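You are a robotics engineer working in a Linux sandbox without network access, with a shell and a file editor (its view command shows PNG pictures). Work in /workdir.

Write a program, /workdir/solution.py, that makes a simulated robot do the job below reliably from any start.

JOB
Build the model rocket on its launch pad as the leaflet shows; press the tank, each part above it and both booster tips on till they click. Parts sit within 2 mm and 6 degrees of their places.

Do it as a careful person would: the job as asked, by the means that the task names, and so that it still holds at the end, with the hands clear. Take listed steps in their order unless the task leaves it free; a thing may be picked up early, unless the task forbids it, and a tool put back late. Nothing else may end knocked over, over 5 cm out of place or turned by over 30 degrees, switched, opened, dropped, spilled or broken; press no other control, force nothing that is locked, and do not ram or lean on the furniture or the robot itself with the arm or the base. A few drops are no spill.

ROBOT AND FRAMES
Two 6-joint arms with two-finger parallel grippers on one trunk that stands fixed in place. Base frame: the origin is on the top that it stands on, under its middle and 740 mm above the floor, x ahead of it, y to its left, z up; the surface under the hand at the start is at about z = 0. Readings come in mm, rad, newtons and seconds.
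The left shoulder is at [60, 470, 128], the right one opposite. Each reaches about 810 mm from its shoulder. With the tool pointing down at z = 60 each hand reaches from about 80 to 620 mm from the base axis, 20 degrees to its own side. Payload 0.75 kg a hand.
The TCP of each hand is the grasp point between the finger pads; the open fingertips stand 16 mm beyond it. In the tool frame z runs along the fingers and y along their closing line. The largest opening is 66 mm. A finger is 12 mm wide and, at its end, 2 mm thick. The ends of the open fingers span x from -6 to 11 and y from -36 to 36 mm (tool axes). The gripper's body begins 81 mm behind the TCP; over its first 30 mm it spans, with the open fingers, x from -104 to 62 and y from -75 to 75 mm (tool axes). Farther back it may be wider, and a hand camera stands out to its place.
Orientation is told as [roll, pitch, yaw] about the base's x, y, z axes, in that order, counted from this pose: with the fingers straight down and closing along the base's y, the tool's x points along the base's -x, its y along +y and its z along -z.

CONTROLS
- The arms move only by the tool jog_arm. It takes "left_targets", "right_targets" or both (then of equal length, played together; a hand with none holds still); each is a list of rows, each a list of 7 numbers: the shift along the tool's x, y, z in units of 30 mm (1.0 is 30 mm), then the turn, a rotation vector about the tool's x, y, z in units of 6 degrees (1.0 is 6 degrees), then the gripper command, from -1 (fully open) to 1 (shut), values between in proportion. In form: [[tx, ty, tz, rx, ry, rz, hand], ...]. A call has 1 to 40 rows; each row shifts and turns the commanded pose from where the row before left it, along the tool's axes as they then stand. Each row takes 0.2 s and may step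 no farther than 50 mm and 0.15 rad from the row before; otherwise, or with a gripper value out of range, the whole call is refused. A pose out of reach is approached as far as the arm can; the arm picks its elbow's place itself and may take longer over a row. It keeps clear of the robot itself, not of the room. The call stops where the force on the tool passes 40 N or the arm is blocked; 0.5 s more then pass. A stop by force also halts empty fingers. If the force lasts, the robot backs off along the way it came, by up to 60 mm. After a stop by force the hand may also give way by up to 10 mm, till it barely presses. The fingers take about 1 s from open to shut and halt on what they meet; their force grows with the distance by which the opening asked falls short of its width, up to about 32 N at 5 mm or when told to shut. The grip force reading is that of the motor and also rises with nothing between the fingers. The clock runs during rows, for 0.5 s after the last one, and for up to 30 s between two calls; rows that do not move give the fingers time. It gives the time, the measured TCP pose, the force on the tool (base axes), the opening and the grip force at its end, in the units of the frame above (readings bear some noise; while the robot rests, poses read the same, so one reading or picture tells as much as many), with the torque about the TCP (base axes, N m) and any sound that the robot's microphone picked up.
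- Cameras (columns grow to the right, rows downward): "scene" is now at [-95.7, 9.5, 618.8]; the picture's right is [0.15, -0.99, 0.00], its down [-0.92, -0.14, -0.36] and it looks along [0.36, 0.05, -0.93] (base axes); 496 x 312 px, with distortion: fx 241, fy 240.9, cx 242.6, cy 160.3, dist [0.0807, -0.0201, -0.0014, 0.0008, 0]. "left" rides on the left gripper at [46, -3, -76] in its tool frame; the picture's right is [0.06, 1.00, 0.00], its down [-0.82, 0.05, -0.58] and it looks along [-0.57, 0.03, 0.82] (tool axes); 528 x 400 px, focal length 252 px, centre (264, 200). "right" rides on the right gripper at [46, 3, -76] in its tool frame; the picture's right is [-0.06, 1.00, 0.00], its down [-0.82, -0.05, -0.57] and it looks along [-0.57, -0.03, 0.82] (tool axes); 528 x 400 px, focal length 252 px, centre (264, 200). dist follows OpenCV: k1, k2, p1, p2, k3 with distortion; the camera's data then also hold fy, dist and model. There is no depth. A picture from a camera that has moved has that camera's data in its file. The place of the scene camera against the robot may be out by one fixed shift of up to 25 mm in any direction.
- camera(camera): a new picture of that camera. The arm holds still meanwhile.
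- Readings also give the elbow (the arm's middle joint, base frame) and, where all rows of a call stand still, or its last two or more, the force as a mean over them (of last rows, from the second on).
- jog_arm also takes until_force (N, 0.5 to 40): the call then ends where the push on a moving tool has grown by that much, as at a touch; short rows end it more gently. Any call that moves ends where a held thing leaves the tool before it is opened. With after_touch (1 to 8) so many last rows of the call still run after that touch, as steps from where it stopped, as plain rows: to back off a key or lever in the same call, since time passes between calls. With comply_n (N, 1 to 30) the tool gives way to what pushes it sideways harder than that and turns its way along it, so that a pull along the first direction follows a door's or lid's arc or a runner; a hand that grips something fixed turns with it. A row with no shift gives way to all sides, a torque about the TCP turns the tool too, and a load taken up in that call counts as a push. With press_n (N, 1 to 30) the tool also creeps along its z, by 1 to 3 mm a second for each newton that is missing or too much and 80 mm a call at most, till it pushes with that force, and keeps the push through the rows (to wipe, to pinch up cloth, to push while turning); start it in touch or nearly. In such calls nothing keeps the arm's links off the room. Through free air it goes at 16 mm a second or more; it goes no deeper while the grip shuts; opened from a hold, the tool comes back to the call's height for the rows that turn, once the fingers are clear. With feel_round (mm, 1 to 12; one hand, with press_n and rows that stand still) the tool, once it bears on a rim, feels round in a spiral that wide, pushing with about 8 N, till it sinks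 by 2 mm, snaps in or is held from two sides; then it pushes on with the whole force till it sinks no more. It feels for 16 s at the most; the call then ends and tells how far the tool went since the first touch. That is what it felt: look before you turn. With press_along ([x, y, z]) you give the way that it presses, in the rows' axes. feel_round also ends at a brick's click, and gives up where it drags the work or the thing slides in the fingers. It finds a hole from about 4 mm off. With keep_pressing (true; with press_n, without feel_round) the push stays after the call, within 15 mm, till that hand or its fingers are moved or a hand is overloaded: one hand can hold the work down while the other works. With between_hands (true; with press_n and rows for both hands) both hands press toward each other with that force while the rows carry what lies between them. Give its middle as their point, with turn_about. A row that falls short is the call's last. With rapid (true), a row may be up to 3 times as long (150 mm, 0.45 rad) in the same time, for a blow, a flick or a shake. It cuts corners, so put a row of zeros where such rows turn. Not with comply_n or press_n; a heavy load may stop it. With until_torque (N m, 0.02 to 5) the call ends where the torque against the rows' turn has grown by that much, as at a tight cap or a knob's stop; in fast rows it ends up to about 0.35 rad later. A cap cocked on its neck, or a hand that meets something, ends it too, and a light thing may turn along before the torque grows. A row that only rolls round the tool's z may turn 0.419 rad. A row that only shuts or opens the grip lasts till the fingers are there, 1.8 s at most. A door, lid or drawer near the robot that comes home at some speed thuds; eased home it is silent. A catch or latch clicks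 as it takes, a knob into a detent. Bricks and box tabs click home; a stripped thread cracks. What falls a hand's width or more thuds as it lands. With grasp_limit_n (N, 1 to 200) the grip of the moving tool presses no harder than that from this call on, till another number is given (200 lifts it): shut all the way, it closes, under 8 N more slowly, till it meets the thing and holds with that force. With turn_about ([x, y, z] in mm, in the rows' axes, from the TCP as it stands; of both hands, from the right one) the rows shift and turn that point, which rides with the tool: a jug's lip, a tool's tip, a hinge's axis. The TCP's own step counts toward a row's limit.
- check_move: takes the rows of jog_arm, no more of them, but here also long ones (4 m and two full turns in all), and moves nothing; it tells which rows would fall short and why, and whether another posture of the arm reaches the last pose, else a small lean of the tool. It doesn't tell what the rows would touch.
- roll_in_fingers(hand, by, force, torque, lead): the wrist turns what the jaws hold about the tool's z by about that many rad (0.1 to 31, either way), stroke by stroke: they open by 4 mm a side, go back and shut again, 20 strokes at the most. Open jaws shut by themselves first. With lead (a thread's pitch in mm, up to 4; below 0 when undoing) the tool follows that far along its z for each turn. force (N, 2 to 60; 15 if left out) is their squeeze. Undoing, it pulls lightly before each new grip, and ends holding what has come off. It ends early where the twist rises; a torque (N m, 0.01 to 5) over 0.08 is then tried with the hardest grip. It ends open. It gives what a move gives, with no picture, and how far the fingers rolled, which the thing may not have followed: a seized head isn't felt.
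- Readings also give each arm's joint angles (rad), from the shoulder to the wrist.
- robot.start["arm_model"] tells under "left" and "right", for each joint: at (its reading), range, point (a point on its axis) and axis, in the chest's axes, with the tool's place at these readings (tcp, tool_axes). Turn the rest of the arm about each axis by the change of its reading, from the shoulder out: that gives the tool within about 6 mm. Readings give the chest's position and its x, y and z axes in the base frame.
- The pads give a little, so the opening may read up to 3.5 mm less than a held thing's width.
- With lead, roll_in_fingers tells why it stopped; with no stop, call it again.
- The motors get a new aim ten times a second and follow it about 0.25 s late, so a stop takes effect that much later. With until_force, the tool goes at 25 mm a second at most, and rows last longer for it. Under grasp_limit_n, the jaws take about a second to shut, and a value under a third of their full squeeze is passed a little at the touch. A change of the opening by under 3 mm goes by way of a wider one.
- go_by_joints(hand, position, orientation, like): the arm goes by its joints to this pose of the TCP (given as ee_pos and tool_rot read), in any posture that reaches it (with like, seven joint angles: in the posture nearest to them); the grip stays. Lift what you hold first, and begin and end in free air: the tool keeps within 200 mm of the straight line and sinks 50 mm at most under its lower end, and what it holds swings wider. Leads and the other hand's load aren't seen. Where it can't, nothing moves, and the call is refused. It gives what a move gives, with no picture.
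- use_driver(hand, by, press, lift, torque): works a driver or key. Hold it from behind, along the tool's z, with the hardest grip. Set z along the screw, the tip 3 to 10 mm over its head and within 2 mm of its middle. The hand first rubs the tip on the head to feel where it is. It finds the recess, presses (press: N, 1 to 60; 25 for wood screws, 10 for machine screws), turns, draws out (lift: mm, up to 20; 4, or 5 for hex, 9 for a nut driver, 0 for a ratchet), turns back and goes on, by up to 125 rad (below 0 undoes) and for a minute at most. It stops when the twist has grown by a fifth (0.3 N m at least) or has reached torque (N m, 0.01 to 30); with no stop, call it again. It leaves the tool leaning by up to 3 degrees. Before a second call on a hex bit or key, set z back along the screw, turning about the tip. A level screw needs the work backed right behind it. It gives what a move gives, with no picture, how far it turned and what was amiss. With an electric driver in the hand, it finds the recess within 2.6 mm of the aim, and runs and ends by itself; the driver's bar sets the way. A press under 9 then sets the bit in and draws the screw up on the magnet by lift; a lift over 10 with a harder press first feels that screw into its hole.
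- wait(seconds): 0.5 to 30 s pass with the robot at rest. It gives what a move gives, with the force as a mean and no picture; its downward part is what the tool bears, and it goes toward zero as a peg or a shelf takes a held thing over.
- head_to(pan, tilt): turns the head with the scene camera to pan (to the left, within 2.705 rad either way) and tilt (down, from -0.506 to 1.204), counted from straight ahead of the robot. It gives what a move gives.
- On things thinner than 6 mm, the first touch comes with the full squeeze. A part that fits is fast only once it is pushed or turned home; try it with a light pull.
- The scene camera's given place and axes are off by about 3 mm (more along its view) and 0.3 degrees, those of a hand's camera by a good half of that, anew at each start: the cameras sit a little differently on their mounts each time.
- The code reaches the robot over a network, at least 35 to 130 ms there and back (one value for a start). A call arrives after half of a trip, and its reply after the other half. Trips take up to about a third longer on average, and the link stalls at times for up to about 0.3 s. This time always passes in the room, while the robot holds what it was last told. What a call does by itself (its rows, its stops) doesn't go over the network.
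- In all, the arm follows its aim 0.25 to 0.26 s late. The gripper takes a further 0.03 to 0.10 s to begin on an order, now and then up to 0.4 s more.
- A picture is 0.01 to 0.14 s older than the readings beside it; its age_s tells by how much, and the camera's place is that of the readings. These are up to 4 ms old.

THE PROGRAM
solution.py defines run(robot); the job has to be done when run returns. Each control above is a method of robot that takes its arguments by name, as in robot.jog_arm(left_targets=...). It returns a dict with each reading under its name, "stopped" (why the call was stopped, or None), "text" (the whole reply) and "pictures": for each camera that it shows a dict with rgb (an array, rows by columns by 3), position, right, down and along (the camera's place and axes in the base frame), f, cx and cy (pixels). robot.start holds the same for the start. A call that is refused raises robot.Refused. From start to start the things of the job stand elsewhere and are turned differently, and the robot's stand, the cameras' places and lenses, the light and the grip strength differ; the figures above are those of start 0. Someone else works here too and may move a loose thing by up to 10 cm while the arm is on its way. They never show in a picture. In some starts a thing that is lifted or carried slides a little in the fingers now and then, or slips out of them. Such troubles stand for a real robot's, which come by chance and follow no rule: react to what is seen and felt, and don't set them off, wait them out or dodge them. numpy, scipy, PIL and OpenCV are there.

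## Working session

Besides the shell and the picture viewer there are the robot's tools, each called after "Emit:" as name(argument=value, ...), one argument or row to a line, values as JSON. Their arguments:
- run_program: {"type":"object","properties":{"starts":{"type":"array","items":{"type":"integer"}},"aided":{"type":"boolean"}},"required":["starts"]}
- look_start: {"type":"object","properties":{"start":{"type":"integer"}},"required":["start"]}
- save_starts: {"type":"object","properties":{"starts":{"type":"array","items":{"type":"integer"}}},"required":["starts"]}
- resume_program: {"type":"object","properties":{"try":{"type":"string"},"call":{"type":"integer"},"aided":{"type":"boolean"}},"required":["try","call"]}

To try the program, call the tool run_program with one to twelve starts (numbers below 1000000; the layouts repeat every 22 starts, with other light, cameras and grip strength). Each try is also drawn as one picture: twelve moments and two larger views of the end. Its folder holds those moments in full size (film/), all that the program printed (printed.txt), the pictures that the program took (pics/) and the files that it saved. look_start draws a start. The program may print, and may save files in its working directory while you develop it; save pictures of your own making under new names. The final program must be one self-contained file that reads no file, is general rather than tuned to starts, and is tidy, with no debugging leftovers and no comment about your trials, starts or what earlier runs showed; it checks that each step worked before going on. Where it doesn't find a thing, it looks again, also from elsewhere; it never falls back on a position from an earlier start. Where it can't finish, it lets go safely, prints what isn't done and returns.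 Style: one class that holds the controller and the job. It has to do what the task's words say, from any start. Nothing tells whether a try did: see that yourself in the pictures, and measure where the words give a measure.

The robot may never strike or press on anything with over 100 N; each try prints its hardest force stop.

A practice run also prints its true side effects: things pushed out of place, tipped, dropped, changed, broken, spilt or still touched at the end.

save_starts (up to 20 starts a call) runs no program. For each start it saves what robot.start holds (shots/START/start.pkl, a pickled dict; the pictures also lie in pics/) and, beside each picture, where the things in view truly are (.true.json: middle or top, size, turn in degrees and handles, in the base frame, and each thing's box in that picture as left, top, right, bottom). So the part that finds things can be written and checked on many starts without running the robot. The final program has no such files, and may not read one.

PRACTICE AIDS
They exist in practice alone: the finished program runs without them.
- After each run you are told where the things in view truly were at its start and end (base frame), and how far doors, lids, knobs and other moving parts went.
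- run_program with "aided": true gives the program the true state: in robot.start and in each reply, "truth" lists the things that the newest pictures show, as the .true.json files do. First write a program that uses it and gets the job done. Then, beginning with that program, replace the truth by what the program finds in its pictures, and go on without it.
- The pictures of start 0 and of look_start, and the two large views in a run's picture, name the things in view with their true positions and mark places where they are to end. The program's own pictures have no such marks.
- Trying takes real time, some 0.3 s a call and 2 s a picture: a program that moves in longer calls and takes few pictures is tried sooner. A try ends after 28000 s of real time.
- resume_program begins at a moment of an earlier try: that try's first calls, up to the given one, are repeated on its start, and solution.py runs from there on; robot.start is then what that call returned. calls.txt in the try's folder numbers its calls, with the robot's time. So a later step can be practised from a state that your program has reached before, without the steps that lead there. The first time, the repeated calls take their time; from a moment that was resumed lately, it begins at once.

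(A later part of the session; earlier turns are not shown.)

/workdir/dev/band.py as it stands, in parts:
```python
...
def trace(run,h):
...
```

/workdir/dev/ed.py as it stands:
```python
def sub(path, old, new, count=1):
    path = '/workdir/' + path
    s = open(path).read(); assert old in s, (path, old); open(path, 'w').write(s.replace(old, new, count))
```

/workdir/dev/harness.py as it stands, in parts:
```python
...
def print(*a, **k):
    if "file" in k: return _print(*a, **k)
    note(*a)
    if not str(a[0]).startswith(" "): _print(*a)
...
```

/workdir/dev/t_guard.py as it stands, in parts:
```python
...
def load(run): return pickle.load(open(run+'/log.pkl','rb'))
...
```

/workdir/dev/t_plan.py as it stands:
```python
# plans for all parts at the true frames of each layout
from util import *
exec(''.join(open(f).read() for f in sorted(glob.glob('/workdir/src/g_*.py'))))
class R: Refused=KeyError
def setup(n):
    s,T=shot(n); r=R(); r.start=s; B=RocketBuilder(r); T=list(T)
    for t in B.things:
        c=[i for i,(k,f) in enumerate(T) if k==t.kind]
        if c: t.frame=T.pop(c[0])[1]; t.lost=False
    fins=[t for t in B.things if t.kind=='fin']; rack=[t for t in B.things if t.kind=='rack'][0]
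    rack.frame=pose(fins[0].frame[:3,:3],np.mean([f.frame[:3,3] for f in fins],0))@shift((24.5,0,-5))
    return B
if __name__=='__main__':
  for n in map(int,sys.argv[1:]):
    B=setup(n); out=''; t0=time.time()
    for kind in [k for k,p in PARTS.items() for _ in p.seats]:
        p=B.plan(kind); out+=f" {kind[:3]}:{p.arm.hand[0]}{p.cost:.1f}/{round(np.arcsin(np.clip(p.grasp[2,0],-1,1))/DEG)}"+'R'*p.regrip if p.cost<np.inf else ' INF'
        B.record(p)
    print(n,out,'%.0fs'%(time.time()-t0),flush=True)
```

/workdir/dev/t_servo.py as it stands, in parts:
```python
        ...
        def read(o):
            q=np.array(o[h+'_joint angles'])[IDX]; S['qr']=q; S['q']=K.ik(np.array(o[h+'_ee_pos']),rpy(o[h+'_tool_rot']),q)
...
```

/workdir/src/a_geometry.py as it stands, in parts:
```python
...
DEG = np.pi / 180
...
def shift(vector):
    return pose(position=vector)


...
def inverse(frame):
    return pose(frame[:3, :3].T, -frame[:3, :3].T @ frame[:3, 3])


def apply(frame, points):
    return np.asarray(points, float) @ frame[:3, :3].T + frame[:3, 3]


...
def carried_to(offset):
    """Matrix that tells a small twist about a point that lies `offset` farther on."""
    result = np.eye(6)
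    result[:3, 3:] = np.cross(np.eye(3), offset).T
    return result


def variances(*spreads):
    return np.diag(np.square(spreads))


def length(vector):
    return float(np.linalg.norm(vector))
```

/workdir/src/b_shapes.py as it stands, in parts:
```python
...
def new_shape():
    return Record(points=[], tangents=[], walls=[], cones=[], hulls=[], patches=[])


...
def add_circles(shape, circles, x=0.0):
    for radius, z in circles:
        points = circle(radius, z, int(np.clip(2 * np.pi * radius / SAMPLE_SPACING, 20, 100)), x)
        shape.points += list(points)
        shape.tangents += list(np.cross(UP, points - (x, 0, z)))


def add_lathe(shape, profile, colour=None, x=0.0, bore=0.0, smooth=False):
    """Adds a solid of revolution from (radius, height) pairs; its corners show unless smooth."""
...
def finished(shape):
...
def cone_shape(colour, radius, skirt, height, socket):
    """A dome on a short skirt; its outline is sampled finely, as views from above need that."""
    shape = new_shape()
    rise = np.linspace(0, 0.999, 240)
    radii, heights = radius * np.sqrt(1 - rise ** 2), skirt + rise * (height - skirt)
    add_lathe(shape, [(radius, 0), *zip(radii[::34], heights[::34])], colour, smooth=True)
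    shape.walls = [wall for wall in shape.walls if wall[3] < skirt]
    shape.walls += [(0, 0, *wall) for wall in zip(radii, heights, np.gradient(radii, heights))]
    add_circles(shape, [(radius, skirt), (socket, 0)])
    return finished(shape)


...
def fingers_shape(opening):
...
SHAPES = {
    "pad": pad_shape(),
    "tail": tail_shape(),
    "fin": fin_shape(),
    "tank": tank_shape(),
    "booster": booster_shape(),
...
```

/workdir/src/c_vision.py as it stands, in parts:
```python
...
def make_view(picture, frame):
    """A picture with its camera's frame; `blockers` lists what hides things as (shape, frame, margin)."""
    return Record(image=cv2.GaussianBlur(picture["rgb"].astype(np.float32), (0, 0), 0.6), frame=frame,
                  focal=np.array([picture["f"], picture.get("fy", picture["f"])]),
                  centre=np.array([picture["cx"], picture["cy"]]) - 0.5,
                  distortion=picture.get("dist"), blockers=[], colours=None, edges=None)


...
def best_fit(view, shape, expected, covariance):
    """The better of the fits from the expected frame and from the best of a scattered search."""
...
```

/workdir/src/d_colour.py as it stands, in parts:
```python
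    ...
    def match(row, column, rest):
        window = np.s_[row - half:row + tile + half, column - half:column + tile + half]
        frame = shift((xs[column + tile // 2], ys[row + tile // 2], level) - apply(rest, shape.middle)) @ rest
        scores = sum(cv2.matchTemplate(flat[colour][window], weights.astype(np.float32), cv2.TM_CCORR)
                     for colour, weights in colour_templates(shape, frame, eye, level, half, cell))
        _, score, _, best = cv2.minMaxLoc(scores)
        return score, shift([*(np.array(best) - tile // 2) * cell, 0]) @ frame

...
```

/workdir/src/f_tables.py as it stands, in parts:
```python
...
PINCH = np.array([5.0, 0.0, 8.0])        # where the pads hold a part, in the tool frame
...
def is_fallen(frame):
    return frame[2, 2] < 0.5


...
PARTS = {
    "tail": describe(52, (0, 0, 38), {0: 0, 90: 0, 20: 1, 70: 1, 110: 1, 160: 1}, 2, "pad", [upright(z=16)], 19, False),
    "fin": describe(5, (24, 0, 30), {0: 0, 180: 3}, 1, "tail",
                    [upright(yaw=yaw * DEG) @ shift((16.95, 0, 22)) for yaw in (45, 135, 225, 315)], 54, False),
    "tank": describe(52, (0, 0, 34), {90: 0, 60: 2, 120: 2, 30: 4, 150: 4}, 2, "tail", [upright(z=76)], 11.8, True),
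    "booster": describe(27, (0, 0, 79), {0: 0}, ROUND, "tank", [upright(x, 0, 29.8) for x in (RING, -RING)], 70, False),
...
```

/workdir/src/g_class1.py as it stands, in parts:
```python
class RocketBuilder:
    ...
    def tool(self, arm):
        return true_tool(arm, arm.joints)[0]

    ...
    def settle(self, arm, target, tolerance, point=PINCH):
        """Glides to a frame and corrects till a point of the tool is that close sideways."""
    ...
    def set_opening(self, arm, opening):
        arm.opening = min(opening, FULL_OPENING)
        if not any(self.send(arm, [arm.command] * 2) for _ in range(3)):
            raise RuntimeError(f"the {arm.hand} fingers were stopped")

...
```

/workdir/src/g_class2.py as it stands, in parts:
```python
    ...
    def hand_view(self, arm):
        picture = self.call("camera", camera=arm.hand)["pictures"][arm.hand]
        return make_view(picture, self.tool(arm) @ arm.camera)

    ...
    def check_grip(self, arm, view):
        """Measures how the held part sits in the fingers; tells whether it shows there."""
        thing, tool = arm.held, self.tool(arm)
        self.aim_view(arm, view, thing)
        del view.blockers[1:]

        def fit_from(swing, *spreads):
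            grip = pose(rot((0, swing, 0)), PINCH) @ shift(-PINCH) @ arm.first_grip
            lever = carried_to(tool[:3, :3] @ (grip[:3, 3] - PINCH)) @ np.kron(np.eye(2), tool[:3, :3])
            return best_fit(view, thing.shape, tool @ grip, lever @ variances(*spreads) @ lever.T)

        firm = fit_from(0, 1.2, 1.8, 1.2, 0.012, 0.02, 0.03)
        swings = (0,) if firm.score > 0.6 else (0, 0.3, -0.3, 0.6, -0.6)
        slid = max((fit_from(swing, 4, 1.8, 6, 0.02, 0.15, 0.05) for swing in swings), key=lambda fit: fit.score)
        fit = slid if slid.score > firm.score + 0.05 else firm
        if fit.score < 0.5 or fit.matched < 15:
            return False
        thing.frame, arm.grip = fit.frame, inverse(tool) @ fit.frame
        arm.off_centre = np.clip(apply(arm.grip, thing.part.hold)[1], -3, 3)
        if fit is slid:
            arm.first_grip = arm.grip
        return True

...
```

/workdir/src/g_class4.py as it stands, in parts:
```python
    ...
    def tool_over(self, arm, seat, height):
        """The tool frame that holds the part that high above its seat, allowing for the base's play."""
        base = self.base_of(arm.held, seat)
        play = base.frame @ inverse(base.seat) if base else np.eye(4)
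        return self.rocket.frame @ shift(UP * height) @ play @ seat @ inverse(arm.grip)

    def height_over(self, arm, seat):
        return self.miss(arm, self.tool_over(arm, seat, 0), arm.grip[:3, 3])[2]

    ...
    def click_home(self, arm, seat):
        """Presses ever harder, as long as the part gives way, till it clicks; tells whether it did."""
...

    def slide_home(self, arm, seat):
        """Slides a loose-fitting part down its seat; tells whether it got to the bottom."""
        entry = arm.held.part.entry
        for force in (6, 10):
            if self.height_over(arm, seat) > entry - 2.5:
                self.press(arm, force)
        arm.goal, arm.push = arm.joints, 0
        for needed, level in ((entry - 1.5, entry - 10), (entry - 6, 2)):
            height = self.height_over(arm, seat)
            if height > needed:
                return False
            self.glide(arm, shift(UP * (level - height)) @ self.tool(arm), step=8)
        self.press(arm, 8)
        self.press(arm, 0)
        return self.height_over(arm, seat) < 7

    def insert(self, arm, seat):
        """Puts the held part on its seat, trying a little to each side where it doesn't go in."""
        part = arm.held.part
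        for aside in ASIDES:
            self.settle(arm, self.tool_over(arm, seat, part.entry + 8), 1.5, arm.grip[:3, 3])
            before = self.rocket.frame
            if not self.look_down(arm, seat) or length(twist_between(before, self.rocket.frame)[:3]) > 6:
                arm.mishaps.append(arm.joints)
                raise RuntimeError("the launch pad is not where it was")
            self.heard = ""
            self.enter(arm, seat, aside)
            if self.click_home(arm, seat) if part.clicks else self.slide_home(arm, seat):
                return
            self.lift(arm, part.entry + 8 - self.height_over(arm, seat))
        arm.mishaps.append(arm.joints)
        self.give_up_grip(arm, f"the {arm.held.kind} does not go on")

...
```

```bash
cd /workdir/dev; cat > t_slides.py <<'EOF'
import re,glob,numpy as np
for f in sorted(glob.glob('../runs/0[12]*/trace.txt')):
    L=open(f).read().split('\n')
    for i,l in enumerate(L):
        m=re.match(r'\[(\d+) t\d+\]   grip (.*?) (True|False) w (\S+) hold \[(.*?)\] axis \[(.*?)\] chg \[(.*?)\] \[(.*?)\] (.*)',l)
        if not m: continue
        chg=np.array(m[7].split(),float); r=np.array(m[8].split(),float)
        if np.linalg.norm(chg)>3 or abs(r[1])>3:
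            nxt=next((x for x in L[i:] if ' click ' in x or ' slide ' in x or 'set_down' in x or 'Setback' in x),'')
            prv=next((x for x in L[i::-1] if ' click ' in x or ' slide ' in x or 'plan ' in x),'')
            print(f[8:20],m[1],m[2],'hold',m[5],'chg',m[7],'rot',r[1],m[9],'|','AFTERFAIL' if 'plan' not in prv else '',nxt.split('] ')[-1][:30])
EOF
python t_slides.py | grep -v AFTERFAIL | tail -80
```

```text
011_start2/t 219 booster hold  1.4 -0.5 -0.7 chg  3.1 -0.3  0.3 rot 1.9 0.70/83/0.84 0.70/88/0.82 |  
012_start3/t 105 fin hold  0.6 -1.2  6.4 chg  0.1 -1.3  6.7 rot 0.2 0.83/74/0.80 0.89/74/0.77 |  
012_start8/t 23 tail hold -0.2  2.7 -1.7 chg -0.4  2.9 -0.7 rot 0.3 0.74/268/0.91 0.74/267/0.91 |  
014_start10/ 222 tank hold -0.6  0.5  1.7 chg -0.3 -0.   3.  rot 0.1 0.75/265/0.72 0.75/267/0.72 |   click tank True -0.2
014_start13/ 189 tank hold -0.7  0.3  3.  chg 0.7 0.2 3.4 rot 0.2 0.73/272/0.84 0.73/271/0.84 |   click tank True 1.1
014_start2/t 331 tip hold  1.1 -0.5 -1.3 chg  0.7  0.  -1.8 rot -4.1 0.69/25/0.99 0.76/31/0.99 |   click tip False 8.3
014_start4/t 245 booster hold  0.5 -0.9  6.2 chg -0.   0.2  7.9 rot -1.8 0.70/107/0.73 0.76/116/0.73 |   slide booster True -1.1
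014_start4/t 316 tip hold  1.6 -0.1  6.7 chg -1.7  0.   5.6 rot -15.2 0.75/27/1.00 0.81/39/1.00 |   click tip True -5.3
014_start4/t 355 tip hold  1.6 -0.9  5.5 chg -0.9 -0.   4.5 rot -14.6 0.74/27/1.00 0.83/37/1.00 |   click tip True -2.5
014_start5/t 245 booster hold -0.2  2.2  1.7 chg 3.7 0.1 3.3 rot 2.6 0.68/91/0.75 0.68/91/0.74 |   slide booster True -0.1
014_start5/t 347 tip hold -0.   1.4  2.7 chg -0.7 -0.2  1.7 rot -5.1 0.65/25/1.00 0.77/34/1.00 |   click tip True 0.3
014_start8/t 291 tip hold -2.   1.   0.2 chg -0.1 -0.2  1.2 rot 3.3 0.75/25/0.86 0.82/29/0.87 |   click tip True -1.1
015_start16/ 122 fin hold -2.5  0.4 11.1 chg -0.6 -0.2 12.  rot 2.0 0.57/45/1.00 0.88/69/1.00 |   slide fin True 1.9
015_start22/ 327 tip hold  0.6 -0.8  7.8 chg -2.6 -0.1  8.5 rot -16.4 0.70/25/1.00 0.79/36/1.00 |   click tip True -8.6
015_start28/ 442 fin hold 4.5 0.7 0.1 chg  7.8 -0.1  3.1 rot 0.6 0.78/48/1.00 0.85/67/1.00 |  Setback: the launch pad is not
017_start24/ 83 fin hold  0.1 -2.9 -1.8 chg  0.4 -3.2 -1.5 rot 0.4 0.88/71/0.91 0.88/73/0.91 |   slide fin True -0.8
017_start24/ 397 tip hold  1.2 -0.6  2.4 chg  0.6 -0.1 -0.2 rot 4.4 0.71/31/0.95 0.80/37/0.95 |   click tip True -1.0
017_start29/ 256 fin hold -0.4 -0.2  0.7 chg -0.6  0.2  3.1 rot -2.4 0.83/64/0.98 0.84/65/0.98 |   slide fin True 1.1
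017_start29/ 370 booster hold -0.6  0.1  2.  chg -1.6  0.4  3.2 rot -0.5 0.75/106/0.83 0.76/109/0.82 |   slide booster True 3.8
017_start33/ 300 booster hold  0.6 -2.1  3.5 chg  0.4 -0.4  3.1 rot 0.1 0.84/129/0.82 0.85/130/0.82 |   slide booster True 0.7
017_start36/ 158 fin hold  0.5 -0.8  1.4 chg -0.8 -0.1  3.  rot -2.7 0.88/67/1.00 0.88/67/1.00 |   slide fin False 48.7
017_start39/ 387 tip hold  0.4 -2.1  1.3 chg  0.2 -0.   0.5 rot 4.0 0.68/32/0.95 0.80/37/0.96 |   click tip True -0.8
017_start40/ 417 adapter hold 0.7 1.7 3.  chg -0.  -0.2  3.4 rot -2.1 0.78/162/1.00 0.79/164/1.00 |   click adapter True -0.6
017_start50/ 322 fin hold -1.2 -0.   2.5 chg -1.6 -0.2  3.9 rot -1.8 0.85/72/1.00 0.85/72/1.00 |   slide fin True 0.1
018_start0/t 1011 booster hold -0.8 -0.5  1.2 chg  3.6 -0.5  4.7 rot 3.5 0.73/82/0.96 0.79/83/0.99 |  Setback: the booster needs ano
019_start12/ 290 fin hold -1.8 -0.4  1.1 chg -2.2 -0.2  2.1 rot -1.6 0.55/51/0.86 0.59/54/0.88 |   slide fin False 51.6
019_start12/ 293 fin hold -0.2 -0.5 -1.2 chg  2.6 -0.8 -2.9 rot 1.7 0.53/47/0.87 0.56/49/0.84 |   slide fin False 51.6
019_start12/ 347 fin hold -8.1 -1.6 -4.6 chg -18.2   0.7   1.1 rot -17.5 0.32/31/0.26 0.75/95/0.97 |   set_down fin
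019_start12/ 380 fin hold -4.6 -1.   5.6 chg -4.2  1.3  7.3 rot -2.0 0.51/50/0.89 0.63/60/0.89 |   slide fin True 0.2
019_start3/t 179 fin hold -1.3  1.1  2.2 chg -0.8 -0.3  3.  rot -1.8 0.82/73/0.97 0.85/72/0.97 |   slide fin True 0.6
019_start3/t 257 fin hold -16.1  -1.8  -2.5 chg  2.7 -0.6 -1.8 rot -0.2 0.74/77/1.00 0.76/98/1.00 |  Setback: the fin needs another
019_start7/t 119 fin hold -2.4  0.7  4.6 chg -5.  -1.2  7.7 rot -3.7 0.49/42/0.91 0.55/25/0.98 |   slide fin False 38.6
019_start7/t 122 fin hold -5.6  0.5 11.  chg -5.7  0.2  7.6 rot -4.3 0.53/42/0.92 0.66/52/1.00 |   slide fin False 38.6
019_start7/t 504 fin hold  8.1 -1.  11.7 chg 12.5 -0.8 -0.1 rot 18.9 0.58/52/1.00 0.65/56/1.00 |  Setback: the launch pad is not
020_start16/ 538 fin hold  0.8  0.5 -1.7 chg  3.4  0.2 -2.7 rot 3.6 0.84/69/0.99 0.85/70/0.99 |   slide fin True 0.5
021_start45/ 390 tip hold  1.7 -0.6 -2.4 chg  0.5 -0.3 -1.6 rot -4.9 0.63/26/1.00 0.72/34/1.00 |   click tip True 2.2
021_start58/ 402 tip hold 0.3 2.1 3.8 chg -1.8  0.2  5.2 rot -16.5 0.69/31/1.00 0.79/39/1.00 |   click tip True -6.1
021_start59/ 386 tip hold  2.5 -0.6  4.5 chg -1.5 -0.1  4.  rot -14.7 0.75/29/1.00 0.80/37/1.00 |   click tip True -6.4
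021_start59/ 428 tip hold -2.1 -0.6  0.5 chg  0.8 -0.2  1.  rot 8.2 0.70/25/0.91 0.76/28/0.92 |   click tip True -2.0
021_start70/ 516 tip hold  1.4 -0.1  4.4 chg -1.2 -0.1  3.1 rot -15.8 0.74/26/1.00 0.80/37/1.00 |   click tip True -4.2
022_start56/ 389 tip hold 0.3 0.9 4.6 chg -1.7  0.1  4.5 rot -15.9 0.67/23/0.52 0.76/33/0.53 |  Setback: the left arm stopped 
022_start56/ 482 tip hold  0.7  0.8 -1.4 chg  0.5  0.1 -1.4 rot -5.4 0.67/24/0.77 0.76/32/0.81 |   click tip True 1.8
023_start35/ 386 tip hold -1.5 -1.2 10.  chg -2.9 -0.1  8.9 rot -6.4 0.71/29/1.00 0.80/41/1.00 |   click tip False -6.7
023_start35/ 2455 tip hold  0.7 -0.3  1.  chg 0.4 0.1 0.7 rot 4.3 0.74/32/0.90 0.82/36/0.90 |  Setback: the launch pad is not
023_start49/ 355 tip hold -1.4  1.7  1.9 chg  0.3 -0.   1.  rot 4.1 0.73/29/0.84 0.84/33/0.84 |   click tip True -0.6
023_start55/ 396 tip hold -1.1 -0.2  1.6 chg -0.1  0.1  1.6 rot 4.0 0.77/26/1.00 0.83/28/1.00 |   click tip True -2.7
023_start62/ 343 tip hold -1.5 -0.2  2.5 chg -0.2  0.1  1.9 rot 4.3 0.74/25/1.00 0.81/27/1.00 |   click tip True -2.6
023_start63/ 35 tail hold -1.  -3.1  1.  chg  0.  -3.4  0.2 rot 0.3 0.76/282/0.76 0.76/282/0.76 |   slide tail True 0.8
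023_start63/ 381 tip hold -1.9 -1.4 -0.6 chg 0.5 0.  0.7 rot 3.2 0.76/28/0.97 0.82/31/0.98 |   click tip True -1.7
023_start75/ 308 booster hold 0.5 0.2 1.3 chg -3.   0.  -1.7 rot -0.5 0.82/126/0.94 0.82/126/0.94 |   slide booster True 1.6
023_start75/ 434 tip hold -0.5  0.8  2.  chg  0.3 -0.   1.6 rot 5.8 0.76/29/0.99 0.81/33/0.99 |   click tip True -1.9
023_start78/ 121 fin hold 0.4 1.4 1.6 chg -0.8  0.2  3.9 rot -2.9 0.87/88/0.95 0.88/89/0.95 |   slide fin True 0.3
023_start80/ 270 fin hold 3.9 1.8 3.  chg 3.8 0.4 4.2 rot -1.7 0.71/46/0.92 0.85/61/0.91 |   slide fin True 2.5
```

```bash
cd /workdir/dev; cat > mk_tips.py <<'EOF'
from util import *
out=[]
for f in sorted(glob.glob('/workdir/runs/0[12]*/log.pkl')):
    if f.split('/')[3][:3] not in ('014','015','017','021','022','023'): continue
    log=pickle.load(open(f,'rb')); pics={e[1]:e[4]['pictures'] for e in log if e[0]=='call' and e[2]=='camera'}
    prev={};idx=0
    for e in log:
        if e[0]!='fit': continue
        r=e[3]
        if e[2]=='locate' and r['held'] is None: prev[r['kind']]=r; idx=0
        if e[2]=='grip' and r['kind'] in prev:
            p=prev[r['kind']]; first=inverse(p['tool'])@p['frame']; first=shift((0,r['held'][1][1,3]-first[1,3],0))@first
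            if idx<2 and p['frame'][2,2]>.9: out.append(dict(run=f.split('/')[3],n=e[1],idx=idx,first=first,pic=pics[e[1]][r['hand']],**{k:r[k] for k in ('kind','tool','cam','width','held','ok')}))
            idx+=1
for k in PARTS: pickle.dump([g for g in out if g['kind']==k],open(f'/tmp/g_{k}.pkl','wb'))
print(len(out))
EOF
python mk_tips.py; cat > t_tip.py <<'EOF'
from util import *
import util
kind=sys.argv[1]; G=pickle.load(open(f'/tmp/g_{kind}.pkl','rb'))[::int(sys.argv[3]) if len(sys.argv)>3 else 1]
exec(open(sys.argv[2]).read(),vars(util))
def check(g,prior):
    p=dict(g['pic']); p['rgb']=cv2.imdecode(p['rgb'],1); v=make_view(p,g['cam']); tool=g['tool']; v.blockers=[(fingers_shape(g['width']),tool,2.0)]
    spread = carried_to(tool[:3, :3] @ (prior[:3, 3] - PINCH)) @ np.kron(np.eye(2), tool[:3, :3])
    return [util.best_fit(v, util.SHAPES[kind], tool @ prior, spread @ variances(*s) @ spread.T) for s in ((1.2, 1.8, 1.2, 0.012, 0.02, 0.03), (4, 1.8, 6, 0.02, 0.15, 0.05))]
rng=np.random.default_rng(0); R=[]
for g in G:
    f,s=check(g,g['first']); T=lambda f:(inverse(g['tool'])@f.frame)
    d=rng.choice([4,7,10]); f2,s2=check(g,shift(g['first'][:3,2]*d)@g['first'])
    R.append((f.score,s.score,f.matched,length(T(s)[:3,3]-T(f)[:3,3]),length(T(f)[:3,3]-g['first'][:3,3]),d,f2.score,s2.score,length(T(f2)[:3,3]-T(f)[:3,3]),length(T(s2)[:3,3]-T(f)[:3,3]), *(T(f)[:3,3]-g['first'][:3,3])))
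    if s.score>f.score+.05: print(g['run'],g['n'],'lean %.0f'%(-np.arcsin(g['first'][0,2])/DEG),np.round(R[-1][:5],2))
R=np.array(R); print(len(R),'firm pct',np.percentile(R[:,0],[0,5,25,50]),'matched',np.percentile(R[:,2],[0,5,25,50]),'gain pct',np.percentile(R[:,1]-R[:,0],[50,75,90,95,100]),'firm-first mean',R[:,10:].mean(0),'sd',R[:,10:].std(0))
for d in (4,7,10):
    Q=R[R[:,5]==d]; e=np.where(Q[:,7]>Q[:,6]+.05,Q[:,9],Q[:,8]); print(d,len(Q),'gain',np.percentile(Q[:,7]-Q[:,6],[0,10,50]),'chosen',(Q[:,7]>Q[:,6]+.05).sum(),'err',np.percentile(e,[50,75,90,100]))
EOF
echo "" > /tmp/v0.py
cat > /tmp/v1.py <<'EOF'
def cone_shape(colour, radius, skirt, height, socket):
    shape = new_shape()
    rise = np.linspace(0, 0.999, 240)
    radii, heights = radius * np.sqrt(1 - rise ** 2), skirt + rise * (height - skirt)
    add_lathe(shape, [(radius, 0), *zip(radii[::34], heights[::34])], colour, smooth=True)
    shape.walls = [wall for wall in shape.walls if wall[3] < skirt]
    shape.walls += [(0, 0, *wall) for wall in zip(radii, heights, np.gradient(radii, heights))]
    add_circles(shape, [(socket, 0)])
    return finished(shape)
SHAPES["tip"]=cone_shape("white", 13.5, 8.5, 30, 7.5); SHAPES["nose"]=cone_shape("red", 19, 10.5, 48, 9.7)
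EOF
export OMP_NUM_THREADS=1; (python t_tip.py tip /tmp/v0.py > /tmp/o0.txt &  python t_tip.py tip /tmp/v1.py > /tmp/o1.txt; wait); cat /tmp/o0.txt; echo; cat /tmp/o1.txt
```

```text
1515
014_start11 293 lean -1 [ 0.74  0.79 24.89  1.28  2.  ]
014_start13 284 lean -0 [ 0.71  0.76 23.8   4.71  0.82]
014_start2 298 lean 20 [ 0.74  0.8  31.45  0.4   2.69]
014_start8 291 lean -0 [ 0.74  0.82 25.25  1.14  0.43]
017_start24 397 lean 30 [ 0.69  0.8  31.67  0.61  1.17]
017_start24 400 lean 30 [ 0.67  0.74 30.72  0.59  1.08]
017_start32 398 lean -10 [ 0.59  0.65 26.03  2.21  1.21]
017_start39 387 lean 30 [ 0.67  0.78 32.05  0.46  0.89]
017_start39 391 lean 30 [ 0.66  0.81 31.55  0.54  0.86]
021_start45 390 lean -10 [ 0.6   0.75 25.55  7.59  0.38]
021_start58 402 lean 0 [ 0.48  0.65 22.76  4.15  1.95]
021_start59 428 lean 20 [ 0.71  0.77 25.74  0.92  2.3 ]
021_start59 431 lean 20 [ 0.61  0.72 22.6   0.49  2.08]
021_start60 366 lean 0 [ 0.77  0.83 27.35  0.82  0.39]
021_start60 369 lean 0 [ 0.74  0.8  26.17  1.11  0.3 ]
022_start56 485 lean -10 [ 0.62  0.74 22.28  1.71  1.09]
023_start49 355 lean 10 [ 0.73  0.83 28.6   0.99  0.51]
023_start55 396 lean 0 [ 0.77  0.82 25.73  1.65  0.45]
023_start62 343 lean 0 [ 0.76  0.82 25.31  1.64  0.23]
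023_start63 381 lean 10 [ 0.76  0.81 27.86  0.46  1.1 ]
023_start75 434 lean 10 [ 0.75  0.82 29.08  1.53  0.34]
023_start80 433 lean 0 [ 0.72  0.77 28.51  0.57  0.43]
243 firm pct [0.48 0.68 0.76 0.8 ] matched [22.09 25.51 27.84 29.47] gain pct [0.01 0.03 0.05 0.06 0.17] firm-first mean [-0.25 -0.   -0.45] sd [0.75 0.06 0.59]
4 72 gain [-0.21  0.01  0.04] chosen 28 err [0.62 0.82 1.33 3.84]
7 78 gain [-0.09  0.04  0.25] chosen 68 err [0.41 1.3  4.46 6.91]
10 93 gain [-0.03  0.08  0.22] chosen 86 err [ 1.08  2.49  4.95 10.09]

014_start12 322 lean 11 [ 0.83  0.89 21.65  0.89  1.11]
015_start18 488 lean 10 [ 0.81  0.89 21.15  0.44  1.87]
015_start18 493 lean 10 [ 0.8   0.88 20.86  0.74  2.15]
015_start22 372 lean 10 [ 0.81  0.86 20.24  1.25  1.3 ]
015_start25 360 lean 10 [ 0.8   0.86 22.51  1.41  0.83]
017_start50 498 lean 10 [ 0.82  0.87 20.6   0.64  2.04]
021_start53 475 lean 10 [ 0.75  0.83 22.03  0.88  0.17]
021_start53 478 lean 10 [ 0.74  0.81 21.67  0.59  0.4 ]
021_start58 402 lean 0 [ 0.64  0.78 21.53  2.14  2.02]
022_start56 482 lean -10 [ 0.8   0.85 17.74  1.85  0.23]
023_start63 381 lean 10 [ 0.81  0.86 21.92  1.3   1.16]
023_start63 386 lean 10 [ 0.72  0.78 19.73  1.03  1.08]
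243 firm pct [0.63 0.77 0.84 0.86] matched [17.11 19.99 21.15 22.18] gain pct [0.01 0.02 0.03 0.04 0.14] firm-first mean [-0.2  -0.   -0.63] sd [0.74 0.06 0.59]
4 72 gain [-0.01  0.01  0.03] chosen 18 err [0.89 1.   1.14 2.88]
7 78 gain [-0.    0.09  0.32] chosen 75 err [0.47 0.81 1.14 5.93]
10 93 gain [-0.02  0.27  0.4 ] chosen 91 err [0.59 0.98 2.05 8.62]
```

```bash
cd /workdir/dev; cat ../src/d_colour.py; export OMP_NUM_THREADS=1; (python t_tip.py nose /tmp/v0.py > /tmp/o0.txt &  python t_tip.py nose /tmp/v1.py > /tmp/o1.txt; wait); cat /tmp/o0.txt; echo; cat /tmp/o1.txt
```

```text
def ramp(values, low, high):
    return np.clip((values - low) / (high - low), 0, 1)


def colour_masks(view):
    """How well each pixel has each part colour, judged against the colour of the table."""
    if view.colours is None:
        logs = np.log(view.image + 3)
        green = logs[..., 1] - np.maximum(logs[..., 0], logs[..., 2]) - (view.image[..., 1] < 45)
        logs = logs - np.median(logs[green > np.percentile(green, 96) - 0.08], 0)
        light, redness, blueness = logs.mean(2), logs[..., 0] - logs[..., 1], logs[..., 2] - logs[..., 1]
        dull = ramp(np.hypot(redness - 0.16, blueness - 0.12), 0.4, 0.25)
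        pale = dull * ramp(0.8 * redness + 0.6 * blueness, 0.06, 0.13) * ramp(light, -0.7, -0.45)
        view.colours = {
            "table": ramp(np.hypot(redness, blueness), 0.13, 0.07) * ramp(light, -0.8, -0.5),
            "pale": pale,
            "white": pale * ramp(light, -0.1, 0.25),
            "grey": pale * ramp(light, 0.5, 0.3),
            "black": dull * ramp(light, -0.45, -0.65),
            "red": ramp(redness, 0.4, 0.7) * ramp(blueness, -0.5, -0.25),
            "orange": ramp(redness, 0.25, 0.45) * ramp(blueness, -0.2, -0.5),
            "blue": ramp(blueness - redness, 0.3, 0.8),
        }
    return view.colours


def fill_outline(image, pixels, value):
    outline = cv2.convexHull(np.round(pixels.clip(-2000, 2000) * 16).astype(np.int32))
    cv2.fillConvexPoly(image, outline, value, shift=4)


def covered_by(view, things):
    """Which pixels lie within the outlines of these things."""
    covered = np.zeros(view.image.shape[:2], np.uint8)
    for thing in things:
        for _, corners in thing.shape.patches:
            pixels = project(view, apply(thing.frame, corners))
            if in_picture(view, pixels, -300).all():
                fill_outline(covered, pixels, 1)
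    return covered > 0


def without(view, things, weights=1.0):
    """The colour masks, weighted, with the outlines of these things wiped out."""
    keep = (~covered_by(view, things) * weights).astype(np.float32)
    return {colour: mask * keep for colour, mask in colour_masks(view).items()}


def changes(view, earlier):
    """Which pixels differ between two pictures from the same place."""
    ratios = np.log((view.image + 20) / (earlier.image + 20))
    return np.abs(ratios - np.median(ratios, (0, 1))).max(2) > 0.1


def colour_share(view, shape, frame):
    """How well the colours inside the shape's outline agree with it; glare may turn black grey."""
    masks, shares, akin = colour_masks(view), [], {"white": "pale", "grey": "pale", "black": "grey"}
    for colour, corners in shape.patches:
        points = apply(frame, 0.65 * corners + 0.35 * corners.mean(0))
        columns, rows = project(view, points[unblocked(view, points)]).round().astype(int).T
        allowed = {each for each, _ in shape.patches} | {akin.get(colour, colour)}
        shares += list(np.sum([masks[each][rows, columns] for each in allowed], 0).clip(0, 1))
    return np.mean(shares) if len(shares) > 9 else 1.0


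def is_good(view, shape, fit, score):
    return fit.score > score and fit.matched > 18 and colour_share(view, shape, fit.frame) > 0.5


def colour_templates(shape, frame, eye, level, half, cell):
    """Per colour, the weights for the shape as the eye sees it against the plane z = level."""
    labels = np.zeros((2 * half + 1, 2 * half + 1), np.uint8)
    patches = [(colour, apply(frame, corners)) for colour, corners in shape.patches]
    colours = sorted({colour for colour, _ in patches})
    for colour, corners in sorted(patches, key=lambda patch: patch[1][:, 2].max()):
        cast = eye + (corners - eye) * (eye[2] - level) / np.maximum(eye[2] - corners[:, 2:], 20)
        fill_outline(labels, (cast - apply(frame, shape.middle))[:, :2] / cell + half, colours.index(colour) + 1)
    inside = (labels > 0).astype(np.uint8)
    ring = (cv2.dilate(inside, np.ones((7, 7))) - cv2.dilate(inside, np.ones((3, 3)))).astype(np.float32)
    templates = [(colour, (labels == index + 1) / max(inside.sum(), 1)) for index, colour in enumerate(colours)]
    if "table" in colours:
        return templates
    main = shape.patches[-1][0]
    return templates + [("pale" if main in ("white", "grey") else main, -ring / max(ring.sum(), 1))]


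def colour_search(view, masks, shape, rests, area):
    """Places where the shape, in one of its rests, matches the colours: (score, frame), best first.

    All rests have the same height; `area` is (x from, x to, y from, y to) for the shape's middle.
    """
    eye, level = view.frame[:3, 3], apply(rests[0], shape.middle)[2]
    cell = max(1.5, shape.radius / 30, (eye[2] - level) / 300)
    half = int(1.3 * shape.radius / cell) + 5
    tile = int(max((eye[2] - level) / 7, shape.radius) / cell)
    xs = area[0] + cell * np.arange(-half, (area[1] - area[0]) / cell + half + tile)
    ys = area[2] + cell * np.arange(-half, (area[3] - area[2]) / cell + half + tile)
    pixels = project(view, np.stack(np.meshgrid(xs, ys, [level]), -1)[:, :, 0]).astype(np.float32)
    flat = {colour: cv2.remap(mask, pixels, None, cv2.INTER_LINEAR) for colour, mask in masks.items()}
    blob = flat[shape.patches[-1][0]]
    blob = cv2.GaussianBlur(blob, (0, 0), half / 5) - cv2.GaussianBlur(blob, (0, 0), half / 2)
    tiles = sorted((-blob[row:row + tile, column:column + tile].max(), row, column)
                   for row in range(half, len(ys) - half - tile, tile)
                   for column in range(half, len(xs) - half - tile, tile))

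    def match(row, column, rest):
        window = np.s_[row - half:row + tile + half, column - half:column + tile + half]
        frame = shift((xs[column + tile // 2], ys[row + tile // 2], level) - apply(rest, shape.middle)) @ rest
        scores = sum(cv2.matchTemplate(flat[colour][window], weights.astype(np.float32), cv2.TM_CCORR)
                     for colour, weights in colour_templates(shape, frame, eye, level, half, cell))
        _, score, _, best = cv2.minMaxLoc(scores)
        return score, shift([*(np.array(best) - tile // 2) * cell, 0]) @ frame

    tiles = [place[1:] for place in tiles[:max(10, 40 // len(rests))]]
    if len(rests) > 3:
        tiles = sorted(tiles, key=lambda place: -max(match(*place, rest)[0] for rest in rests[::3]))[:4]
    return sorted((match(*place, rest) for place in tiles for rest in rests), key=lambda found: -found[0])


104 firm pct [0.62 0.67 0.73 0.76] matched [42.5  45.26 49.36 53.98] gain pct [0.01 0.01 0.02 0.03 0.05] firm-first mean [-0.02 -0.   -0.89] sd [0.67 0.02 0.5 ]
4 31 gain [-0.01 -0.01  0.01] chosen 1 err [0.31 0.36 0.44 0.82]
7 37 gain [-0.23  0.01  0.03] chosen 10 err [0.47 0.55 0.7  1.61]
10 36 gain [0.08 0.25 0.32] chosen 36 err [0.13 0.19 0.31 2.77]

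017_start39 511 lean 0 [ 0.81  0.86 38.66  0.3   0.87]
021_start59 538 lean 0 [ 0.74  0.8  35.02  0.67  2.32]
104 firm pct [0.69 0.73 0.77 0.8 ] matched [33.43 34.69 39.49 42.03] gain pct [0.01 0.01 0.03 0.04 0.06] firm-first mean [-0.06 -0.   -0.92] sd [0.67 0.03 0.5 ]
4 31 gain [-0.01 -0.    0.02] chosen 1 err [0.33 0.41 0.49 0.62]
7 37 gain [0.   0.01 0.05] chosen 20 err [0.46 0.6  0.69 1.04]
10 36 gain [0.11 0.27 0.36] chosen 36 err [0.17 0.28 0.39 0.67]
```

```bash
cd /workdir/dev; cat t_fall.py | head -50; cat > t_loc.py <<'EOF'
from util import *
import util
kind=sys.argv[1]; old=SHAPES[kind]
exec(open('/tmp/v1.py').read(),vars(util)); new=util.SHAPES[kind]
rng=np.random.default_rng(0); R=[]
for f in sorted(glob.glob('/workdir/runs/0[12]*/log.pkl')):
    if f.split('/')[3][:3] not in ('018','019','020','021','023'): continue
    log=pickle.load(open(f,'rb')); pics={e[1]:e[4]['pictures'] for e in log if e[0]=='call' and e[2]=='camera'}
    for e in log:
        if e[0]=='fit' and e[2]=='locate' and e[3]['kind']==kind and e[3]['ok'] and e[3].get('fit'):
            r=e[3]; p=dict(pics[e[1]][r['hand']]); p['rgb']=cv2.imdecode(p['rgb'],1); v=make_view(p,r['cam']); v.blockers=[(fingers_shape(r['width']),r['tool'],2.0)]
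            start=shift(rng.normal(0,1,3)*(2,2,1))@r['frame']; C=variances(3,3,2,.02,.02,.02)
            a,b=(best_fit(v,s,start,C) for s in (old,new))
            R.append((is_fallen(r['frame']),a.score,b.score,a.matched,b.matched,length(a.frame[:3,3]-r['frame'][:3,3]),length(b.frame[:3,3]-r['frame'][:3,3]),*(b.frame[:3,3]-a.frame[:3,3])))
R=np.array(R)
for fl in (0,1):
    Q=R[R[:,0]==fl]
    if len(Q): print(kind,fl,len(Q)); print(np.percentile(Q[:,1:],[0,5,50,95,100],axis=0))
EOF
export OMP_NUM_THREADS=1; (python t_loc.py tip > /tmp/o0.txt &  python t_loc.py nose > /tmp/o1.txt; wait); cat /tmp/o0.txt /tmp/o1.txt
```

```text
from t_plan import *
B=setup(0); rng=np.random.default_rng(int(sys.argv[1]))
opts=[a for a in sys.argv if a[0]=='-']
for kind in [a for a in sys.argv[2:] if a[0]!='-']:
  kind=kind.replace('_',' '); t=[t for t in B.things if t.kind==kind][0]; keep=t.frame
  for rest in all_rests(t)[1:]:
    out=''
    for yaw in range(0,360,60):
        t.frame=upright(200,-100 if kind=='x' else -330,0,yaw*DEG)@rest if 0 else upright(330,-180,0,yaw*DEG)@rest; t0=time.time()
        p=B.plan_for(t,PARTS[kind].seats[0],B.arms)
        if p.cost==np.inf: out+=' | inf'; continue
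        a=p.arm; a.held=t; a.grip=inverse(p.grasp); t.seat=p.seat; T=t.frame@p.grasp
        r=landing(t.part,t.shape,a.grip); t1=time.time()
        out+=f" | {a.hand[0]} {p.cost:.0f} lam {np.arctan2(-p.grasp[2,0],-p.grasp[2,2])/DEG:.0f} sl {np.arccos(-T[2,2])/DEG:.0f} land {np.arccos(min(r[2,2],1))/DEG:.0f} {t1-t0:.0f}s"
        if '-s' in opts:
            t1=time.time(); t.frame=shift((0,0,100))@t.frame; F=B.free_spot(a)@a.grip; t.frame=F; a.held=None; q=B.plan_for(t,p.seat,B.arms); out+=f' spot {F[:2,3].round()} {time.time()-t1:.0f}s next {q.cost:.1f}'
        a.held=None
    print(kind,round(np.arccos(rest[2,2])/DEG),out,flush=True)
  t.frame=keep
tip 0 191
[[ 0.61  0.63 38.53 27.2   0.02  0.04 -0.26 -0.59 -0.92]
 [ 0.76  0.76 48.92 34.24  0.09  0.1  -0.04 -0.3  -0.62]
 [ 0.85  0.86 54.65 39.8   0.27  0.29  0.01 -0.   -0.17]
 [ 0.89  0.9  57.06 41.85  1.03  1.23  0.17  0.19  0.1 ]
 [ 0.9   0.91 59.48 42.7   3.21  4.41  0.33  0.77  0.19]]
tip 1 10
[[ 0.74  0.81 48.37 37.17  0.08  0.26 -0.28 -0.24 -0.42]
 [ 0.76  0.81 49.29 37.95  0.08  0.29 -0.22 -0.22 -0.42]
 [ 0.84  0.85 56.25 42.81  0.29  0.45  0.   -0.05 -0.15]
 [ 0.88  0.9  86.48 71.53  0.83  0.65  0.11  0.13  0.06]
 [ 0.88  0.9  87.29 72.48  1.02  0.65  0.13  0.2   0.09]]
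nose 0 72
[[ 0.71  0.79 45.09 38.78  0.1   0.16 -0.07 -0.09 -0.71]
 [ 0.71  0.81 60.35 47.34  0.23  0.2  -0.04 -0.02 -0.45]
 [ 0.78  0.88 69.29 57.56  0.57  0.6   0.03  0.04 -0.19]
 [ 0.87  0.9  73.93 60.97  1.81  2.04  0.12  0.16  0.04]
 [ 0.89  0.9  79.37 61.17  2.64  2.64  0.36  0.22  0.09]]
```

```bash
cd /workdir; cat dev/ed.py; cat dev/build.sh; python - <<'EOF'
import sys; sys.path.insert(0,'dev')
from ed import sub
sub('src/b_shapes.py','    add_circles(shape, [(radius, skirt), (socket, 0)])\n','    add_circles(shape, [(socket, 0)])\n')
sub('src/g_class2.py','fit.matched < 15','fit.matched < 12')
sub('src/g_class4.py','''    def slide_home(self, arm, seat):''','''    def press_on(self, arm, seat):
        """Clicks the held part on; if stuck halfway it gets a new grip, as lifting would take its base along."""
        part = arm.held.part
        for _ in range(3):
            if self.click_home(arm, seat):
                return True
            if not self.check_grip(arm, self.hand_view(arm)) or self.height_over(arm, seat) > part.entry - 4:
                return False
            self.set_opening(arm, part.width + 10)
            arm.grip = arm.first_grip = shift((PINCH - apply(arm.grip, part.hold)) * (1, 0, 1)) @ arm.grip
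            self.settle(arm, self.tool_over(arm, seat, 3), 1.2)
            self.set_opening(arm, 0)
        return self.click_home(arm, seat)

    def slide_home(self, arm, seat):''')
sub('src/g_class4.py','if self.click_home(arm, seat) if part.clicks else','if self.press_on(arm, seat) if part.clicks else')
EOF
grep -n "====\|Setback\|!\|slide .* False" runs/023_start61/trace.txt runs/023_start80/trace.txt | cut -c1-260
```

```text
def sub(path, old, new, count=1):
    path = '/workdir/' + path
    s = open(path).read(); assert old in s, (path, old); open(path, 'w').write(s.replace(old, new, count))
#!/bin/bash
# usage: build.sh final | dev [run call]
cd /workdir
cat src/*.py > solution.py
if [ "$1" != final ]; then
  if [ -n "$2" ]; then echo "RESUME = ('$2', $3)" >> solution.py; else echo "RESUME = None" >> solution.py; fi
  cat dev/harness.py >> solution.py
  [ -f dev/extra.py ] && cat dev/extra.py >> solution.py
fi
python -c "import ast;ast.parse(open('solution.py').read())" && wc -l solution.py
runs/023_start61/trace.txt:1:[3 t3] ==== step 0 tail cpu 1
runs/023_start61/trace.txt:42:[54 t76] ==== step 1 fin cpu 12
runs/023_start61/trace.txt:68:[95 t130] ==== step 2 fin cpu 17
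runs/023_start61/trace.txt:93:[133 t181] ==== step 3 fin cpu 21
runs/023_start61/trace.txt:120:[174 t229] ==== step 4 fin cpu 25
runs/023_start61/trace.txt:151:[228 t300] ==== step 5 tank cpu 30
runs/023_start61/trace.txt:171:[263 t341] ! jog_arm None ['heard: snap']
runs/023_start61/trace.txt:174:[269 t348] ==== step 6 booster cpu 34
runs/023_start61/trace.txt:199:[311 t403] ==== step 7 booster cpu 42
runs/023_start61/trace.txt:220:[349 t452]  slide booster False 8.3
runs/023_start61/trace.txt:234:[365 t470]  slide booster False 8.8
runs/023_start61/trace.txt:246:[382 t488]  slide booster False 8.7
runs/023_start61/trace.txt:260:[400 t508]  slide booster False 8.5
runs/023_start61/trace.txt:274:[419 t528]  slide booster False 8.9
runs/023_start61/trace.txt:287:[434 t544]  slide booster False 9.0
runs/023_start61/trace.txt:292:[450 t563] Setback: the booster does not go on.
runs/023_start61/trace.txt:317:[494 t615] ==== step 8 tip cpu 60
runs/023_start61/trace.txt:337:[525 t654] ! jog_arm None ['heard: snap']
runs/023_start61/trace.txt:340:[531 t661] ==== step 9 tip cpu 64
runs/023_start61/trace.txt:360:[571 t709] ! jog_arm None ['heard: snap']
runs/023_start61/trace.txt:361:[572 t710] ! jog_arm None ["left hand out of reach, approached as far as the arm can: row 2 (row 2: the arm would meet the robot's body; short by 6.0 mm and 0.017 rad)"]
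runs/023_start61/trace.txt:364:[578 t717] ==== step 10 adapter cpu 68
runs/023_start61/trace.txt:385:[612 t762] ! jog_arm None ['heard: snap']
runs/023_start61/trace.txt:388:[618 t768] ==== step 11 upper stage cpu 72
runs/023_start61/trace.txt:407:[649 t804] ! jog_arm None ['heard: snap']
runs/023_start61/trace.txt:410:[655 t811] ==== step 12 nose cpu 76
runs/023_start61/trace.txt:429:[687 t848] ! jog_arm None ['heard: snap']
runs/023_start80/trace.txt:1:[3 t3] ==== step 0 tail cpu 1
runs/023_start80/trace.txt:43:[58 t80] ==== step 1 fin cpu 12
runs/023_start80/trace.txt:72:[105 t149] ==== step 2 fin cpu 19
runs/023_start80/trace.txt:97:[141 t195] ==== step 3 fin cpu 23
runs/023_start80/trace.txt:123:[185 t248] ==== step 4 fin cpu 27
runs/023_start80/trace.txt:128:[194 t264] Setback: the fin stands otherwise than was planned for.
runs/023_start80/trace.txt:132:[204 t286] Setback: the fin is not where it was.
runs/023_start80/trace.txt:139:[224 t323] ! jog_arm None ["left hand out of reach, approached as far as the arm can: row 3 (row 3: the arm would meet the robot's body; short by 7.0 mm and 0.0 rad)"]
runs/023_start80/trace.txt:140:[225 t324] Setback: the left arm stopped short.
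runs/023_start80/trace.txt:147:[243 t357] ! jog_arm None ["left hand out of reach, approached as far as the arm can: row 3 (row 3: the arm would meet the robot's body; short by 6.0 mm and 0.0 rad)"]
runs/023_start80/trace.txt:148:[244 t358] Setback: the left arm stopped short.
runs/023_start80/trace.txt:177:[294 t429] ==== step 5 tank cpu 46
runs/023_start80/trace.txt:196:[326 t467] ! jog_arm None ['heard: snap']
runs/023_start80/trace.txt:199:[332 t474] ==== step 6 booster cpu 49
runs/023_start80/trace.txt:223:[370 t525] ==== step 7 booster cpu 58
runs/023_start80/trace.txt:247:[410 t573] ==== step 8 tip cpu 63
runs/023_start80/trace.txt:267:[445 t619] ! jog_arm None ['heard: snap']
runs/023_start80/trace.txt:270:[451 t627] ==== step 9 tip cpu 70
runs/023_start80/trace.txt:290:[486 t671] ! jog_arm None ['heard: snap']
runs/023_start80/trace.txt:293:[492 t678] ==== step 10 adapter cpu 73
runs/023_start80/trace.txt:314:[527 t719] ! jog_arm None ['heard: snap']
runs/023_start80/trace.txt:317:[533 t726] ==== step 11 upper stage cpu 78
runs/023_start80/trace.txt:337:[568 t766] ! jog_arm None ['heard: snap']
runs/023_start80/trace.txt:340:[574 t774] ==== step 12 nose cpu 81
runs/023_start80/trace.txt:359:[606 t810] ! jog_arm None ['heard: snap']
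```

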